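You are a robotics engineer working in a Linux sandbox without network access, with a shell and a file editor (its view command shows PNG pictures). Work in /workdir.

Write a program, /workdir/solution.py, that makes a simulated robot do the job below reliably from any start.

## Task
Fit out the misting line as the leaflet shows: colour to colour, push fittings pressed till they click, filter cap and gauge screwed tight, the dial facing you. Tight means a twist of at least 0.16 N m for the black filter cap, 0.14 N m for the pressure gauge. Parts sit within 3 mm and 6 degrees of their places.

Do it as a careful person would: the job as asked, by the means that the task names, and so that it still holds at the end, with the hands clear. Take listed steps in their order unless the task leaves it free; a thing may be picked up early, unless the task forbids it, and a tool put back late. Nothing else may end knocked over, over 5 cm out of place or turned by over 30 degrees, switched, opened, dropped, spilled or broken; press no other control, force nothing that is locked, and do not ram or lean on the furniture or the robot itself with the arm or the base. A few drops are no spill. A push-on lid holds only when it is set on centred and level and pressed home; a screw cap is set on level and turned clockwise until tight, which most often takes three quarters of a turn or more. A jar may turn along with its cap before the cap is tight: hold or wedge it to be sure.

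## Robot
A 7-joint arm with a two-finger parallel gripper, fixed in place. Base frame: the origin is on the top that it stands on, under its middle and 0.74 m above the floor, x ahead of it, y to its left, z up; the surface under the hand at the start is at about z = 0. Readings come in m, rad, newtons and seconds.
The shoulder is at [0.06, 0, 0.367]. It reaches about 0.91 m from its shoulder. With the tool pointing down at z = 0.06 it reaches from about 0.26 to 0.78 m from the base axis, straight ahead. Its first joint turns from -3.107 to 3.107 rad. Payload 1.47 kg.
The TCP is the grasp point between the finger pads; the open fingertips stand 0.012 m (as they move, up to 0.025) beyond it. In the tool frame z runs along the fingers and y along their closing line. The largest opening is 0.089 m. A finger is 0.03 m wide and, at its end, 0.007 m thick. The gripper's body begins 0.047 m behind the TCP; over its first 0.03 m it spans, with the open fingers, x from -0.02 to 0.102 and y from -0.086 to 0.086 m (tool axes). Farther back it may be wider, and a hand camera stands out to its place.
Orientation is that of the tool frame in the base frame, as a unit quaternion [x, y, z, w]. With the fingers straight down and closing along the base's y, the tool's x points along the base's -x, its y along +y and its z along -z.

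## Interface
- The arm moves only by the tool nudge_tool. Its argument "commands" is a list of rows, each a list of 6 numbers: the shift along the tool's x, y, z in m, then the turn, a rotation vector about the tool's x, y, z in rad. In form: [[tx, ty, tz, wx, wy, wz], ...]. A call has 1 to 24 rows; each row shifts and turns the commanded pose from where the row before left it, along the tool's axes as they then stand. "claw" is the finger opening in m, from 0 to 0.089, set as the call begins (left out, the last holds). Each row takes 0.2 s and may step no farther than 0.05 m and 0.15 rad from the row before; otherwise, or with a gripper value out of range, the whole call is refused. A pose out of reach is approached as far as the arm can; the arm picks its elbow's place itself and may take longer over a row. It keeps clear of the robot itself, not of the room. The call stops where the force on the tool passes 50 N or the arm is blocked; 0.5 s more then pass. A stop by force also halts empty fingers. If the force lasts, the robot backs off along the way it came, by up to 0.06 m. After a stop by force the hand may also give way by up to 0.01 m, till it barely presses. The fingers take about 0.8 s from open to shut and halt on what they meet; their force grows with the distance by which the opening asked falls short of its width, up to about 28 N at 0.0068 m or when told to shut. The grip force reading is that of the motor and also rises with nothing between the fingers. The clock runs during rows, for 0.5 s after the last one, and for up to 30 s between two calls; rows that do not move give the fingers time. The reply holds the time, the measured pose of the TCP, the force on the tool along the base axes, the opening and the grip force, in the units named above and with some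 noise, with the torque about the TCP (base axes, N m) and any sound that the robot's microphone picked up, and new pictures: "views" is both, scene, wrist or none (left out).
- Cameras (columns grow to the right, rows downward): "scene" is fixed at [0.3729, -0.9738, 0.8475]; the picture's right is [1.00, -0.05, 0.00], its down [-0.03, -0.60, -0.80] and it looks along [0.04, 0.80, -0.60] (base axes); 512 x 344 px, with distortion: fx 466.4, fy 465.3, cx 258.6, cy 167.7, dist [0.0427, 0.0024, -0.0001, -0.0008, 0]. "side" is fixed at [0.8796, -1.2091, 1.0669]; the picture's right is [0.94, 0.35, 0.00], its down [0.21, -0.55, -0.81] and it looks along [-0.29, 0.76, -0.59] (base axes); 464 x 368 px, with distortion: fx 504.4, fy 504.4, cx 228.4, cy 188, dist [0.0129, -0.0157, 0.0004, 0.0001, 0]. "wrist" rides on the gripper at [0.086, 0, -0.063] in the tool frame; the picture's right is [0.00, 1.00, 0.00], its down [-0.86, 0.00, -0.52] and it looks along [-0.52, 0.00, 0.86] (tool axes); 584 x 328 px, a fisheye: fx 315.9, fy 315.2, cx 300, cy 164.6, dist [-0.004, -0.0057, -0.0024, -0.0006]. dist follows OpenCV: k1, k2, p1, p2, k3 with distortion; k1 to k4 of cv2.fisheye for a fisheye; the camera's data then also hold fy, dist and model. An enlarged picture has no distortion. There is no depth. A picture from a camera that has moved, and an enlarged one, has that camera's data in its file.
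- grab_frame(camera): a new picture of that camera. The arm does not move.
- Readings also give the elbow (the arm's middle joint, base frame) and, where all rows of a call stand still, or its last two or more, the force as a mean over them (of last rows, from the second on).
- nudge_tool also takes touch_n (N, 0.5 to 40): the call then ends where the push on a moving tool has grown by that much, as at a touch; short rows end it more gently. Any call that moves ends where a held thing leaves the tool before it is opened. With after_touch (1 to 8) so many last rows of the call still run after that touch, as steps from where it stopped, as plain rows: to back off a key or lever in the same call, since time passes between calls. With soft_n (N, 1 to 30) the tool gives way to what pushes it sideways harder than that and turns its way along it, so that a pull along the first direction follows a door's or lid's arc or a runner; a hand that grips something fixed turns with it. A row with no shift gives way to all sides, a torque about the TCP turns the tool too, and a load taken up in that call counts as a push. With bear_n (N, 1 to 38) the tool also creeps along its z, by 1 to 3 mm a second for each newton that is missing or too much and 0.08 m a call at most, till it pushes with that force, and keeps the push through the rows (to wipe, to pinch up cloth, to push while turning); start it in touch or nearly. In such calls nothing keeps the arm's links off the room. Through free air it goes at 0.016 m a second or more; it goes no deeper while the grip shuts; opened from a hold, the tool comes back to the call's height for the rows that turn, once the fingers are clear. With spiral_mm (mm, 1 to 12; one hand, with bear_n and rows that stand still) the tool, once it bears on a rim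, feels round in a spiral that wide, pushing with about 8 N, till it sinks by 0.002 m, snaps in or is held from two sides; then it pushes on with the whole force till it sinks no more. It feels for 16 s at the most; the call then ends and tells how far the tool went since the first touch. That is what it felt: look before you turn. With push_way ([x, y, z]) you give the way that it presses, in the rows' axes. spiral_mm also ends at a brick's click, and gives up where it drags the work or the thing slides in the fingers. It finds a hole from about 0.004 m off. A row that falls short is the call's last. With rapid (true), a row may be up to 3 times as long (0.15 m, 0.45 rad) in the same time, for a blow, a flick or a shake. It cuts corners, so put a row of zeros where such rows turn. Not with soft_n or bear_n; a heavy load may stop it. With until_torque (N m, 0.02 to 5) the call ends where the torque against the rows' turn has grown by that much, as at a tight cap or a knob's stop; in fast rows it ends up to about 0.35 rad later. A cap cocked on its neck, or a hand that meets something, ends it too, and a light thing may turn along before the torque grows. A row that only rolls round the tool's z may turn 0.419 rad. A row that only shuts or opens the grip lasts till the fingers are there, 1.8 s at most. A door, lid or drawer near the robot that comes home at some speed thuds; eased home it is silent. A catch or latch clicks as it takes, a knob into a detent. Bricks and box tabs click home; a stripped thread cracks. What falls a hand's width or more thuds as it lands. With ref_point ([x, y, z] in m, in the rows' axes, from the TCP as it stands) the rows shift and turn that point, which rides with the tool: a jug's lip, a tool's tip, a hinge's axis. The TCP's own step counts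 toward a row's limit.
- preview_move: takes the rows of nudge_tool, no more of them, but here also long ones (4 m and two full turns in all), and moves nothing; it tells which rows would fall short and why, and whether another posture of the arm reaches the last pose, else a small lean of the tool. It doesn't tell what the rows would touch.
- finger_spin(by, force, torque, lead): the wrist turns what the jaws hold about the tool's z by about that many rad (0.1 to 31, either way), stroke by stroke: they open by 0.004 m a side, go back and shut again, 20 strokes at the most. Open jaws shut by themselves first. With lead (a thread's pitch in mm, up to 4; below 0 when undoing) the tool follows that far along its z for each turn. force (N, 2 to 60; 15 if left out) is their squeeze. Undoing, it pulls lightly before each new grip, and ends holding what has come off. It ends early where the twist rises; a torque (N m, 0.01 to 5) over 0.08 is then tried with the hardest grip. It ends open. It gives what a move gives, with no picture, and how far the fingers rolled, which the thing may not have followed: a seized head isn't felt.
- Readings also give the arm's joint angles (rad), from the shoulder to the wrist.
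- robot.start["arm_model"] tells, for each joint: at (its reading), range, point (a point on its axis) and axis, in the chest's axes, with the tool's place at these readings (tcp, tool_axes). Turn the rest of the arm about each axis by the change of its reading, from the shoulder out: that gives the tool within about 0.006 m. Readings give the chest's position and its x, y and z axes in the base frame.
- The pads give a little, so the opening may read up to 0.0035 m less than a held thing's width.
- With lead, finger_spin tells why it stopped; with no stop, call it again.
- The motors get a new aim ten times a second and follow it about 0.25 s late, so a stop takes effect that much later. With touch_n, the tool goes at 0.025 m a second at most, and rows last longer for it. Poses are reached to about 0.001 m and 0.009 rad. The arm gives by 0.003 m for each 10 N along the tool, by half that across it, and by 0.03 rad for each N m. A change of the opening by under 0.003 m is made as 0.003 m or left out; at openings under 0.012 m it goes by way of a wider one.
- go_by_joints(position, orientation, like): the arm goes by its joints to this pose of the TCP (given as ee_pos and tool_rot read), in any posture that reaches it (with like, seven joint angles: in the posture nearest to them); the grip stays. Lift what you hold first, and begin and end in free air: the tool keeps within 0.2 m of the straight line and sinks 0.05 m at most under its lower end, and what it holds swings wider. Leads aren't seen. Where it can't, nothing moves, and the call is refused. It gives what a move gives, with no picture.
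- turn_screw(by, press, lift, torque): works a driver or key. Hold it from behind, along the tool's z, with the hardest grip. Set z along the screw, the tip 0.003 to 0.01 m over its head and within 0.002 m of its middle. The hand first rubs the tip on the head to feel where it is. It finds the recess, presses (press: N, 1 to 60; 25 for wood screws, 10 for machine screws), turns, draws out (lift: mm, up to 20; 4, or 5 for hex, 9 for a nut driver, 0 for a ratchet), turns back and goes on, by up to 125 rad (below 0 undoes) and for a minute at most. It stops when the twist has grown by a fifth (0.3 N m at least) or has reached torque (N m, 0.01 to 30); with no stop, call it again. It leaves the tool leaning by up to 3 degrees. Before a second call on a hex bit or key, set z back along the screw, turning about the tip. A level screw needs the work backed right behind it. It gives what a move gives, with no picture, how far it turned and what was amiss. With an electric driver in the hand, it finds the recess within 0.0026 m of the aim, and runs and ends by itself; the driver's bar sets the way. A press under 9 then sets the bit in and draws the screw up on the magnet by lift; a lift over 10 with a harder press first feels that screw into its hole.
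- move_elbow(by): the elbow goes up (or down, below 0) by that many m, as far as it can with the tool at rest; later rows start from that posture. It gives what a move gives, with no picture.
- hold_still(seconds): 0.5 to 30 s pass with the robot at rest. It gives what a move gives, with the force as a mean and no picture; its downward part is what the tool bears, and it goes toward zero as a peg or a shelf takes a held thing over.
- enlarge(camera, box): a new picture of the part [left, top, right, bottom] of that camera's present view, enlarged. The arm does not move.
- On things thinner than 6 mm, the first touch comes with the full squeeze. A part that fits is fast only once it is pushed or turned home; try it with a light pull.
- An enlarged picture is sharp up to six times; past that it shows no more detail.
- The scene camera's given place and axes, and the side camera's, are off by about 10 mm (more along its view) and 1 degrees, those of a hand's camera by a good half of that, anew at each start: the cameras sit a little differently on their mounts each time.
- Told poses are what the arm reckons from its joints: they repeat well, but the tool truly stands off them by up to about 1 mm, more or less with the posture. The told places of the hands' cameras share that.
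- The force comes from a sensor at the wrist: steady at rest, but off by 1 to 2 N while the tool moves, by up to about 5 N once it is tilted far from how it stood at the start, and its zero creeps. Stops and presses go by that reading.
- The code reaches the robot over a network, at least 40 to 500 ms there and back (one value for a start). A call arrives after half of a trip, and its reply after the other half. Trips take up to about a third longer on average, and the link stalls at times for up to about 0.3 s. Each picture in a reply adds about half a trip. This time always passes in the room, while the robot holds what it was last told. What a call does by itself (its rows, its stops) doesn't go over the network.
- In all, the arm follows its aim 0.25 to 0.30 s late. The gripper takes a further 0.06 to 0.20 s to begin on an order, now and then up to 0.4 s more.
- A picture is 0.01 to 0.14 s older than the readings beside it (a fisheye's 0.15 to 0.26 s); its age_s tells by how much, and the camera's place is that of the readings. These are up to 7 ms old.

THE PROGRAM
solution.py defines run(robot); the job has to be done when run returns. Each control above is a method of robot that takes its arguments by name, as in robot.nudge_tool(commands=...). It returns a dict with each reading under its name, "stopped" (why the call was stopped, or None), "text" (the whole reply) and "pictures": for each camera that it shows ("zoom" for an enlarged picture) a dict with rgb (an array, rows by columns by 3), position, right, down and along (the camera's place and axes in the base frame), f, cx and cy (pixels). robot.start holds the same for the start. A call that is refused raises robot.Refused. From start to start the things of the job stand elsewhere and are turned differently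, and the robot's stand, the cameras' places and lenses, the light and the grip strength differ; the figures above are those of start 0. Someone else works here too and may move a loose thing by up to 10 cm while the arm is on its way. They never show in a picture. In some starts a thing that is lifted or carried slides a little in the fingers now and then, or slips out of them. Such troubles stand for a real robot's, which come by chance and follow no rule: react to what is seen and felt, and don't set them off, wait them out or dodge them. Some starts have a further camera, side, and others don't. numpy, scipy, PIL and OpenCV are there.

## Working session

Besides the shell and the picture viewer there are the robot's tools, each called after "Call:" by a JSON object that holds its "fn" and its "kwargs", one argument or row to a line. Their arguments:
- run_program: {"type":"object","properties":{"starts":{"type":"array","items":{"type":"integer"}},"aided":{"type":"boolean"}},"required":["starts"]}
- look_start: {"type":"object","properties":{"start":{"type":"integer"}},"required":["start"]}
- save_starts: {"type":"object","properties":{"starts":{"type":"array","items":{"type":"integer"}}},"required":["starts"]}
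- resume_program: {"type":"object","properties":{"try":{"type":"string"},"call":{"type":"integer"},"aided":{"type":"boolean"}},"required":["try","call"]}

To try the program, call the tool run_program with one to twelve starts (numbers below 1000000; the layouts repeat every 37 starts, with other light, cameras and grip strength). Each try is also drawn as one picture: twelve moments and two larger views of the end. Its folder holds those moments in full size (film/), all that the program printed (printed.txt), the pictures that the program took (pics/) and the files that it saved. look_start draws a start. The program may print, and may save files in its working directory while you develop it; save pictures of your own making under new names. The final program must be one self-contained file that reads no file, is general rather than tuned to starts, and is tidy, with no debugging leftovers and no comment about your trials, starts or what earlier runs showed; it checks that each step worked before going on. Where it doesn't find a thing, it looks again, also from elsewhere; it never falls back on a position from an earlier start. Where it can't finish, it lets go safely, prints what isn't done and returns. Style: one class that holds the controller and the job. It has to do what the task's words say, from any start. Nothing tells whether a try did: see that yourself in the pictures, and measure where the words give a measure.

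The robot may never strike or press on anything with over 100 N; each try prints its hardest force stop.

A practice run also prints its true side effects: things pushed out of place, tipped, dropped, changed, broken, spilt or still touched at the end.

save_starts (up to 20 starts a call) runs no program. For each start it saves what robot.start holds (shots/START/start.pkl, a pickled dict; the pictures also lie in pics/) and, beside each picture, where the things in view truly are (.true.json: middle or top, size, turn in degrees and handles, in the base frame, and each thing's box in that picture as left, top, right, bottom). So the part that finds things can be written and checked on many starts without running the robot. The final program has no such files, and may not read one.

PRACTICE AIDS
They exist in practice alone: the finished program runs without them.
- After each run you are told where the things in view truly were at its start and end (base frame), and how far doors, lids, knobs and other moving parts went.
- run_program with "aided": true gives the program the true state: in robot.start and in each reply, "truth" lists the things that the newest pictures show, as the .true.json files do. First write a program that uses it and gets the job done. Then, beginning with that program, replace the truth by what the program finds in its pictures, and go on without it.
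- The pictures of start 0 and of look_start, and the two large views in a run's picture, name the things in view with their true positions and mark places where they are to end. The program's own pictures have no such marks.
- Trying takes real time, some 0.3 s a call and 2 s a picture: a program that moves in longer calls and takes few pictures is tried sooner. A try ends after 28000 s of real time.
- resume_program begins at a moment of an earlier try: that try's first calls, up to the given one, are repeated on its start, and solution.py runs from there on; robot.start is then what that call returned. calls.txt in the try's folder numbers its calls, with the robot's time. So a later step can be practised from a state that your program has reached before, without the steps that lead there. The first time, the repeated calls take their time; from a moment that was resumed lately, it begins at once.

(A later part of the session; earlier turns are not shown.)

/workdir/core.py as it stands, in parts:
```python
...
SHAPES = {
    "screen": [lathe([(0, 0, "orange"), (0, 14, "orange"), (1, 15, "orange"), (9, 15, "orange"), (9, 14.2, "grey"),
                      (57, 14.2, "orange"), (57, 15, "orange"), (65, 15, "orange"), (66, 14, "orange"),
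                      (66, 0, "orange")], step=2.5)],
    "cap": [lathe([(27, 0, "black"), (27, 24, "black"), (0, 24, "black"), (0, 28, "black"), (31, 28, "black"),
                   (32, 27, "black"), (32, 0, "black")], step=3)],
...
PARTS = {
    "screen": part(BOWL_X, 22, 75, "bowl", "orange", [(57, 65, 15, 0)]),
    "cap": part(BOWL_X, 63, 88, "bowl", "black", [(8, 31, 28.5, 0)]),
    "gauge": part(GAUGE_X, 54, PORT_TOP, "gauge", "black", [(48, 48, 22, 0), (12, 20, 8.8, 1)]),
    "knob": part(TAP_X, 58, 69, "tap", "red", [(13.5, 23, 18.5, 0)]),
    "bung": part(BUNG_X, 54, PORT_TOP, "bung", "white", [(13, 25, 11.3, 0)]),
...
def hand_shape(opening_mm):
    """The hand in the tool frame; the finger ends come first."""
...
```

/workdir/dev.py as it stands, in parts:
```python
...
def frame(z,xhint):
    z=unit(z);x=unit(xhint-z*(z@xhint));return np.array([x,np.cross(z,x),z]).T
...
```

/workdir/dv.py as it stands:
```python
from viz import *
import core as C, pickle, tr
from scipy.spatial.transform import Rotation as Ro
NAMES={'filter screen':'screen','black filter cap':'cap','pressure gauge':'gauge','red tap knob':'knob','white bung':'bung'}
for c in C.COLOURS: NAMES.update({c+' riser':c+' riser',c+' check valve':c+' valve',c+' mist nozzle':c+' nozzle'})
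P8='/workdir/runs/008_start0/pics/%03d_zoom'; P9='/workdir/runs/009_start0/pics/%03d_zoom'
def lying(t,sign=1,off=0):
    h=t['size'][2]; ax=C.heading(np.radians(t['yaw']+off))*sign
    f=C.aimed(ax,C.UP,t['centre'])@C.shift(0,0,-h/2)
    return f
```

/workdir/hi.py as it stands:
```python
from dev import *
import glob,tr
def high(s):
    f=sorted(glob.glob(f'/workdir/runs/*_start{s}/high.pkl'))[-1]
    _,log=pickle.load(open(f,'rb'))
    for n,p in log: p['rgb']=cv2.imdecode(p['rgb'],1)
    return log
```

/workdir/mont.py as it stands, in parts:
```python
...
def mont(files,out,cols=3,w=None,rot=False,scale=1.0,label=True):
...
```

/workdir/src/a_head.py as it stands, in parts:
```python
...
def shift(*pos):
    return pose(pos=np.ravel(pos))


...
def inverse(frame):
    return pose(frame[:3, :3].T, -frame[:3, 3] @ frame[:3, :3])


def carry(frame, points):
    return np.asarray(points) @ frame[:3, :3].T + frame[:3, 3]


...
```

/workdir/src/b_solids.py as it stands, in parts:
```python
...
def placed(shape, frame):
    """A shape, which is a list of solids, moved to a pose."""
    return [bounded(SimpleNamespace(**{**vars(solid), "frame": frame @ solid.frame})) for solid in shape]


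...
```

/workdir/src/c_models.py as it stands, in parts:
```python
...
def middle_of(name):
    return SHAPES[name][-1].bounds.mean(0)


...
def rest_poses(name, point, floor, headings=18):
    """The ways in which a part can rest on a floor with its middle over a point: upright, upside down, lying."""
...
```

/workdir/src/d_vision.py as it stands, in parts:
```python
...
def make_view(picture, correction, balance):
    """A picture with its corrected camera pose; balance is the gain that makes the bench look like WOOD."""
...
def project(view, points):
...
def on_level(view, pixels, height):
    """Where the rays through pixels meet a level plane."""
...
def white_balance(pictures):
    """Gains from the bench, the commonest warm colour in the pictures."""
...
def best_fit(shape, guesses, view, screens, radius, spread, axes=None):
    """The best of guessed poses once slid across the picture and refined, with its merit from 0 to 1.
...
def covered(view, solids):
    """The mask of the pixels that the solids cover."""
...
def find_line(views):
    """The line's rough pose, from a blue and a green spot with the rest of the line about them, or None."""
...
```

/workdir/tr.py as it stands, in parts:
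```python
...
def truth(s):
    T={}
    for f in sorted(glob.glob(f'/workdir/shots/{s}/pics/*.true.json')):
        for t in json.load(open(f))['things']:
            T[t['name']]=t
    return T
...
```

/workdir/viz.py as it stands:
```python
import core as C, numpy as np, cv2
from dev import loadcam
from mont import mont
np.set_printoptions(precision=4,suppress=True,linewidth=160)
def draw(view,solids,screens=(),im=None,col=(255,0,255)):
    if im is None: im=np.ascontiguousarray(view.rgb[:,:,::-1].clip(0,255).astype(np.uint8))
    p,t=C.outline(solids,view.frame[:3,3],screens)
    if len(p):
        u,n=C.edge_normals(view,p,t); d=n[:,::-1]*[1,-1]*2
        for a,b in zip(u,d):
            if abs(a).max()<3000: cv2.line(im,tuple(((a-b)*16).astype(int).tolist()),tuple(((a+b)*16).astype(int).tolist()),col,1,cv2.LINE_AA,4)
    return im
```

```bash
cd /workdir && cat > t11.py <<'P'
from dv import *
from hi import high
import time,sys
ims=[]
for s in map(int,sys.argv[1:]):
    H=high(s);W=[p for n,p in H if n=='wide'];bal=C.white_balance(W);T=tr.truth(s)
    for n,p in H:
        if n not in NAMES: continue
        v=C.make_view(p,np.eye(4),bal); name=NAMES[n]; c=np.array(T[n]['centre'])+[.004,-.005,0]
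        res=[]
        t0=time.time()
        for cand,P in C.PARTS.items():
            if P.paint!=C.PARTS[name].paint: continue
            G=C.rest_poses(cand,c,0)
            if 'riser' in cand: G[0]=C.shift(0,0,.009)@G[0]
            pix=C.project(v,c)
            G=[C.shift(C.on_level(v,pix,m[2])-m)@g for g in G for m in [C.carry(g,C.middle_of(cand))]]
            f=C.best_fit(C.SHAPES[cand],G,v,[],0.012,[.003,.003,.001,0,0,.2]); res.append((f.merit,cand,f))
        res.sort(key=lambda r:-r[0]); f=res[0][2]
        print(s,name,'OK ' if res[0][1]==name else 'BAD',[(r[1][-6:],round(r[0],2)) for r in res],'p%.2f s%.2f'%(getattr(f,'paint',0),getattr(f,'support',0)),((C.carry(f.frame,C.middle_of(res[0][1]))-T[n]['centre'])*1000).round(0),f.frame[2,2].round(1),'%.1fs'%(time.time()-t0))
        im=draw(v,C.placed(C.SHAPES[res[0][1]],f.frame)); ims.append(cv2.resize(im,(292,292)))
mont(ims[:28],'v/a.png',7)
P
python3 t11.py 0 1
```

```text
0 screen OK  [('screen', np.float64(0.58))] p0.44 s0.77 [-5. -0. -0.] -1.0 0.2s
0 cap OK  [('cap', np.float64(0.77)), ('gauge', np.float64(0.24))] p0.95 s0.63 [-5.  1. -0.] 1.0 0.4s
0 bung OK  [('bung', np.float64(0.82))] p0.93 s0.73 [-5.  0.  0.] 1.0 0.2s
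0 gauge BAD [('cap', np.float64(0.32)), ('gauge', np.float64(0.28))] p0.60 s0.17 [-6.  8.  7.] 0.0 0.5s
0 knob OK  [('knob', np.float64(0.85))] p0.97 s0.75 [-3.  4. -1.] 1.0 0.2s
0 blue riser OK  [(' riser', np.float64(0.87)), ('nozzle', np.float64(0.67)), (' valve', np.float64(0.3))] p0.99 s0.76 [-3.  4. -0.] 1.0 0.4s
0 yellow riser OK  [(' riser', np.float64(0.9)), ('nozzle', np.float64(0.71)), (' valve', np.float64(0.29))] p0.94 s0.86 [-3.  4. -0.] 1.0 0.4s
0 green riser OK  [(' riser', np.float64(0.83)), ('nozzle', np.float64(0.36)), (' valve', np.float64(0.28))] p0.92 s0.75 [-4.  4. -0.] 1.0 0.5s
0 blue nozzle OK  [('nozzle', np.float64(0.81)), (' riser', np.float64(0.35)), (' valve', np.float64(0.31))] p0.79 s0.83 [-4.  4. -0.] 0.0 0.5s
0 yellow nozzle OK  [('nozzle', np.float64(0.81)), (' valve', np.float64(0.3)), (' riser', np.float64(0.21))] p0.76 s0.86 [-4.  5. -0.] 0.0 0.5s
0 green nozzle OK  [('nozzle', np.float64(0.76)), (' riser', np.float64(0.29)), (' valve', np.float64(0.28))] p0.70 s0.83 [-4.  4. -0.] 0.0 0.5s
0 blue valve OK  [(' valve', np.float64(0.89)), ('nozzle', np.float64(0.57)), (' riser', np.float64(0.53))] p0.90 s0.87 [1. 6. 0.] 0.0 0.4s
0 yellow valve OK  [(' valve', np.float64(0.84)), ('nozzle', np.float64(0.37)), (' riser', np.float64(0.25))] p0.78 s0.90 [1. 7. 0.] 0.0 0.5s
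0 green valve OK  [(' valve', np.float64(0.84)), ('nozzle', np.float64(0.4)), (' riser', np.float64(0.33))] p0.88 s0.80 [1. 7. 0.] 0.0 0.4s
1 screen OK  [('screen', np.float64(0.83))] p0.96 s0.72 [-0. -5. -0.] -1.0 0.2s
1 cap OK  [('cap', np.float64(0.68)), ('gauge', np.float64(0.29))] p0.87 s0.53 [-0. -4.  0.] 1.0 0.5s
1 knob OK  [('knob', np.float64(0.81))] p0.96 s0.69 [-2. -3. -1.] 1.0 0.2s
1 gauge OK  [('gauge', np.float64(0.33)), ('cap', np.float64(0.32))] p0.53 s0.20 [-4.  5.  0.] 0.0 0.5s
1 bung OK  [('bung', np.float64(0.71))] p0.87 s0.58 [ 0. -6. -0.] 1.0 0.2s
1 blue riser OK  [(' riser', np.float64(0.85)), ('nozzle', np.float64(0.65)), (' valve', np.float64(0.31))] p0.97 s0.74 [-3. -3. -0.] 1.0 0.4s
1 yellow riser OK  [(' riser', np.float64(0.79)), ('nozzle', np.float64(0.68)), (' valve', np.float64(0.28))] p0.92 s0.68 [-3. -2. -0.] 1.0 0.4s
1 green riser OK  [(' riser', np.float64(0.81)), ('nozzle', np.float64(0.52)), (' valve', np.float64(0.33))] p0.88 s0.74 [-4. -4.  0.] 1.0 0.5s
1 yellow valve OK  [(' valve', np.float64(0.82)), ('nozzle', np.float64(0.42)), (' riser', np.float64(0.38))] p0.78 s0.85 [-3. -1. -0.] 0.0 0.4s
1 blue nozzle OK  [('nozzle', np.float64(0.82)), (' riser', np.float64(0.37)), (' valve', np.float64(0.3))] p0.88 s0.77 [-2. -2. -0.] 0.0 0.4s
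1 yellow nozzle OK  [('nozzle', np.float64(0.73)), (' riser', np.float64(0.49)), (' valve', np.float64(0.31))] p0.70 s0.77 [-2. -3. -1.] 0.0 0.5s
1 blue valve OK  [(' valve', np.float64(0.88)), ('nozzle', np.float64(0.37)), (' riser', np.float64(0.26))] p0.86 s0.90 [-4. -4. -1.] 0.0 0.5s
1 green valve OK  [(' valve', np.float64(0.84)), ('nozzle', np.float64(0.4)), (' riser', np.float64(0.27))] p0.90 s0.79 [-3. -1. -0.] 0.0 0.5s
1 green nozzle OK  [('nozzle', np.float64(0.83)), (' riser', np.float64(0.34)), (' valve', np.float64(0.29))] p0.91 s0.75 [-6. -1. -0.] 0.0 0.5s
```

View /workdir/v/a.png

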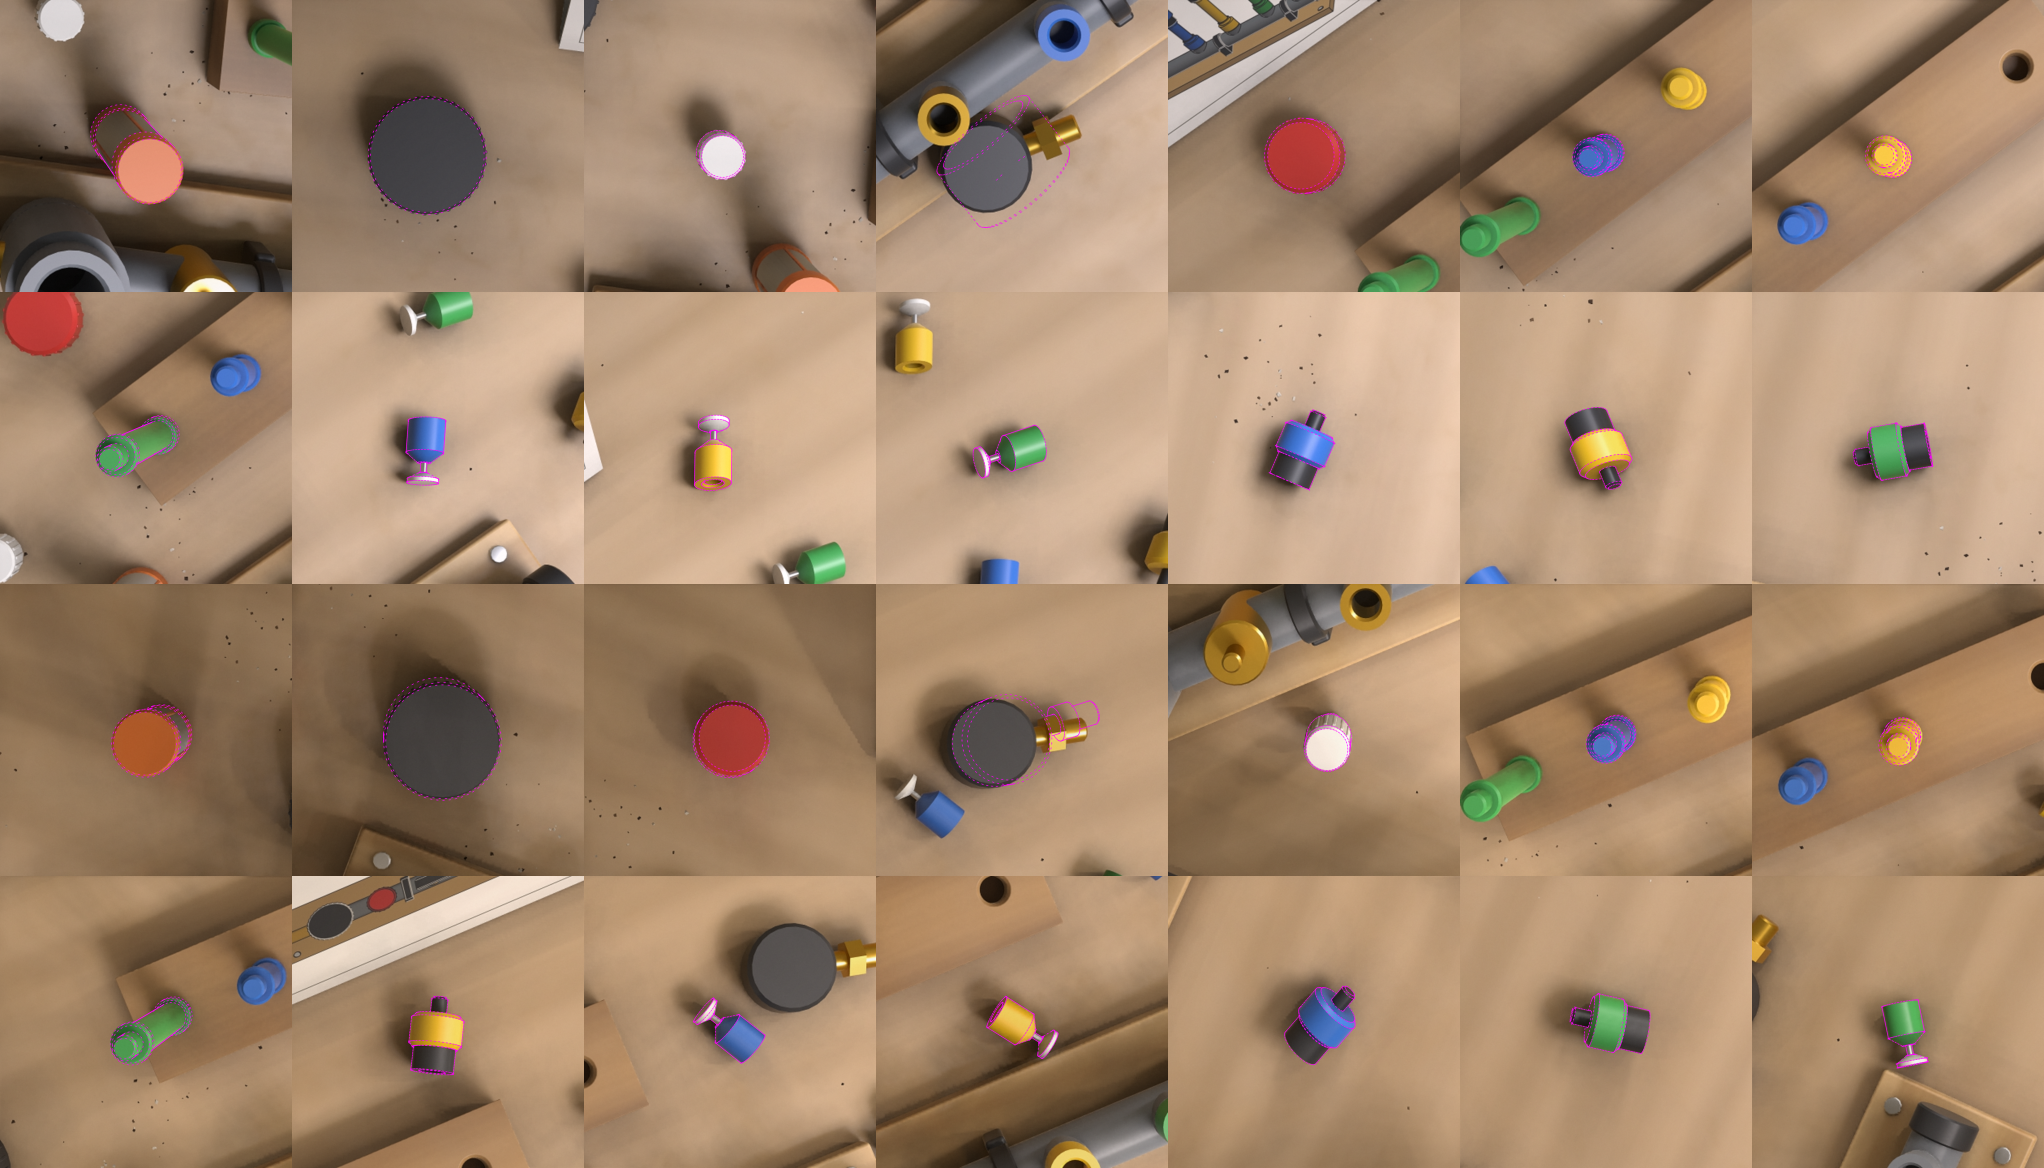

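```bash
cd /workdir && python3 - <<'P'
from dv import *
for s in range(37):
    t=tr.truth(s)['pressure gauge']
    if t['centre'][2]>0.0105: print(s,t['centre'],t['size'],t['yaw'],t['tilt'],t.get('foot_top_z'))
print(tr.truth(1)['pressure gauge'])
P
sed -i 's/c=np.array(T\[n\]\[.centre.\])+\[.004,-.005,0\]/c=np.array(T[n]["centre"])+[.004,-.005,0]/' t11.py
cat > t12.py <<'P'
from dv import *
from hi import high
import time,sys
ims=[]
for s in range(12):
    H=high(s);W=[p for n,p in H if n=='wide'];bal=C.white_balance(W);T=tr.truth(s)
    V=[C.make_view(w,np.eye(4),bal) for w in W]
    for v in V: v.hidden=C.covered(v,C.placed(C.hand_shape(89)[:-2],v.told@C.inverse(C.MOUNT)))
    L=C.find_line(V); line=C.placed(C.LINE,L)
    for n,p in H:
        if n!='pressure gauge': continue
        v=C.make_view(p,np.eye(4),bal); c=np.array(T[n]['centre']); t0=time.time()
        G=[g for fl in (0,.012) for g in C.rest_poses('gauge',c,fl)]
        pix=C.project(v,c)
        G=[C.shift(C.on_level(v,pix,m[2])-m)@g for g in G for m in [C.carry(g,C.middle_of('gauge'))]]
        f=C.best_fit(C.SHAPES['gauge'],G,v,line,0.025,[.003,.003,.003,.1,.1,.2])
        print(s,'%.2f p%.2f s%.2f'%(f.merit,f.paint,f.support),C.carry(f.frame,[0,0,.035]),T[n]['centre'],f.frame[2,:3],T[n]['tilt'],'%.1fs'%(time.time()-t0))
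        ims.append(draw(v,C.placed(C.SHAPES['gauge'],f.frame),line))
mont(ims,'v/a.png',4,scale=.7)
P
python3 t12.py
```

```text
0 [0.331, 0.011, 0.021] [0.044, 0.02, 0.07] -148.0 90 [0.011, 0.031]
7 [0.231, 0.089, 0.017] [0.044, 0.02, 0.07] -54.0 105 [-0.002, 0.037]
8 [0.315, 0.019, 0.021] [0.044, 0.02, 0.07] 101.0 90 [0.011, 0.031]
9 [0.287, 0.195, 0.014] [0.044, 0.02, 0.07] 14.0 78 [-0.01, 0.039]
11 [0.551, -0.158, 0.021] [0.044, 0.02, 0.07] -112.0 90 [0.011, 0.031]
12 [0.334, 0.015, 0.022] [0.044, 0.02, 0.07] -141.0 91 [0.011, 0.032]
19 [0.508, -0.127, 0.022] [0.044, 0.02, 0.07] -141.0 91 [0.011, 0.032]
20 [0.341, -0.233, 0.014] [0.044, 0.02, 0.07] -148.0 77 [-0.011, 0.039]
21 [0.426, -0.166, 0.021] [0.044, 0.02, 0.07] 116.0 90 [0.011, 0.031]
23 [0.294, 0.059, 0.022] [0.044, 0.02, 0.07] -126.0 91 [0.011, 0.032]
34 [0.308, 0.122, 0.018] [0.044, 0.02, 0.07] -101.0 105 [-0.004, 0.041]
35 [0.304, -0.37, 0.014] [0.044, 0.02, 0.07] -112.0 78 [-0.004, 0.033]
{'name': 'pressure gauge', 'centre': [0.566, 0.022, 0.01], 'size': [0.044, 0.02, 0.07], 'yaw': -149.0, 'tilt': 91, 'foot_top_z': [-0.001, 0.02], 'box': [273, 152, 321, 187]}
0 0.83 p0.84 s0.81 [0.3272 0.0153 0.0206] [0.331, 0.011, 0.021] [ 1.     -0.0037  0.0006] 90 0.9s
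1 0.83 p0.85 s0.81 [0.5652 0.0205 0.0046] [0.566, 0.022, 0.01] [ 0.9989  0.0117 -0.0455] 91 0.9s
2 0.85 p0.96 s0.75 [ 0.142  -0.5122  0.014 ] [0.143, -0.5, 0.01] [ 0.9933 -0.0611 -0.0983] 91 0.9s
3 0.89 p0.98 s0.82 [ 0.5077 -0.194   0.0111] [0.493, -0.198, 0.01] [ 0.9904  0.0986 -0.0971] 91 0.9s
4 0.82 p0.92 s0.74 [0.512  0.1161 0.0166] [0.506, 0.114, 0.01] [ 0.9992 -0.029  -0.0284] 91 0.8s
5 0.78 p0.79 s0.78 [ 0.4583 -0.1954  0.0132] [0.455, -0.197, 0.01] [ 0.9972  0.0736 -0.009 ] 91 0.8s
6 0.84 p0.86 s0.81 [0.4485 0.145  0.0076] [0.453, 0.155, 0.01] [ 0.9999  0.0059 -0.0163] 91 0.9s
7 0.78 p0.87 s0.71 [0.2254 0.0844 0.0186] [0.231, 0.089, 0.017] [ 0.9613  0.0479 -0.2712] 105 0.8s
8 0.79 p0.75 s0.83 [0.307  0.0243 0.0138] [0.315, 0.019, 0.021] [ 0.9993 -0.0094 -0.0375] 90 0.9s
9 0.86 p0.94 s0.78 [0.2909 0.1834 0.0126] [0.287, 0.195, 0.014] [0.9179 0.3518 0.1836] 78 0.8s
10 0.88 p0.97 s0.81 [0.428  0.2412 0.0053] [0.432, 0.243, 0.01] [ 0.9996 -0.0135 -0.0236] 91 0.8s
11 0.75 p0.80 s0.71 [ 0.5522 -0.1583  0.0068] [0.551, -0.158, 0.021] [ 0.9998  0.006  -0.0181] 90 0.8s
```

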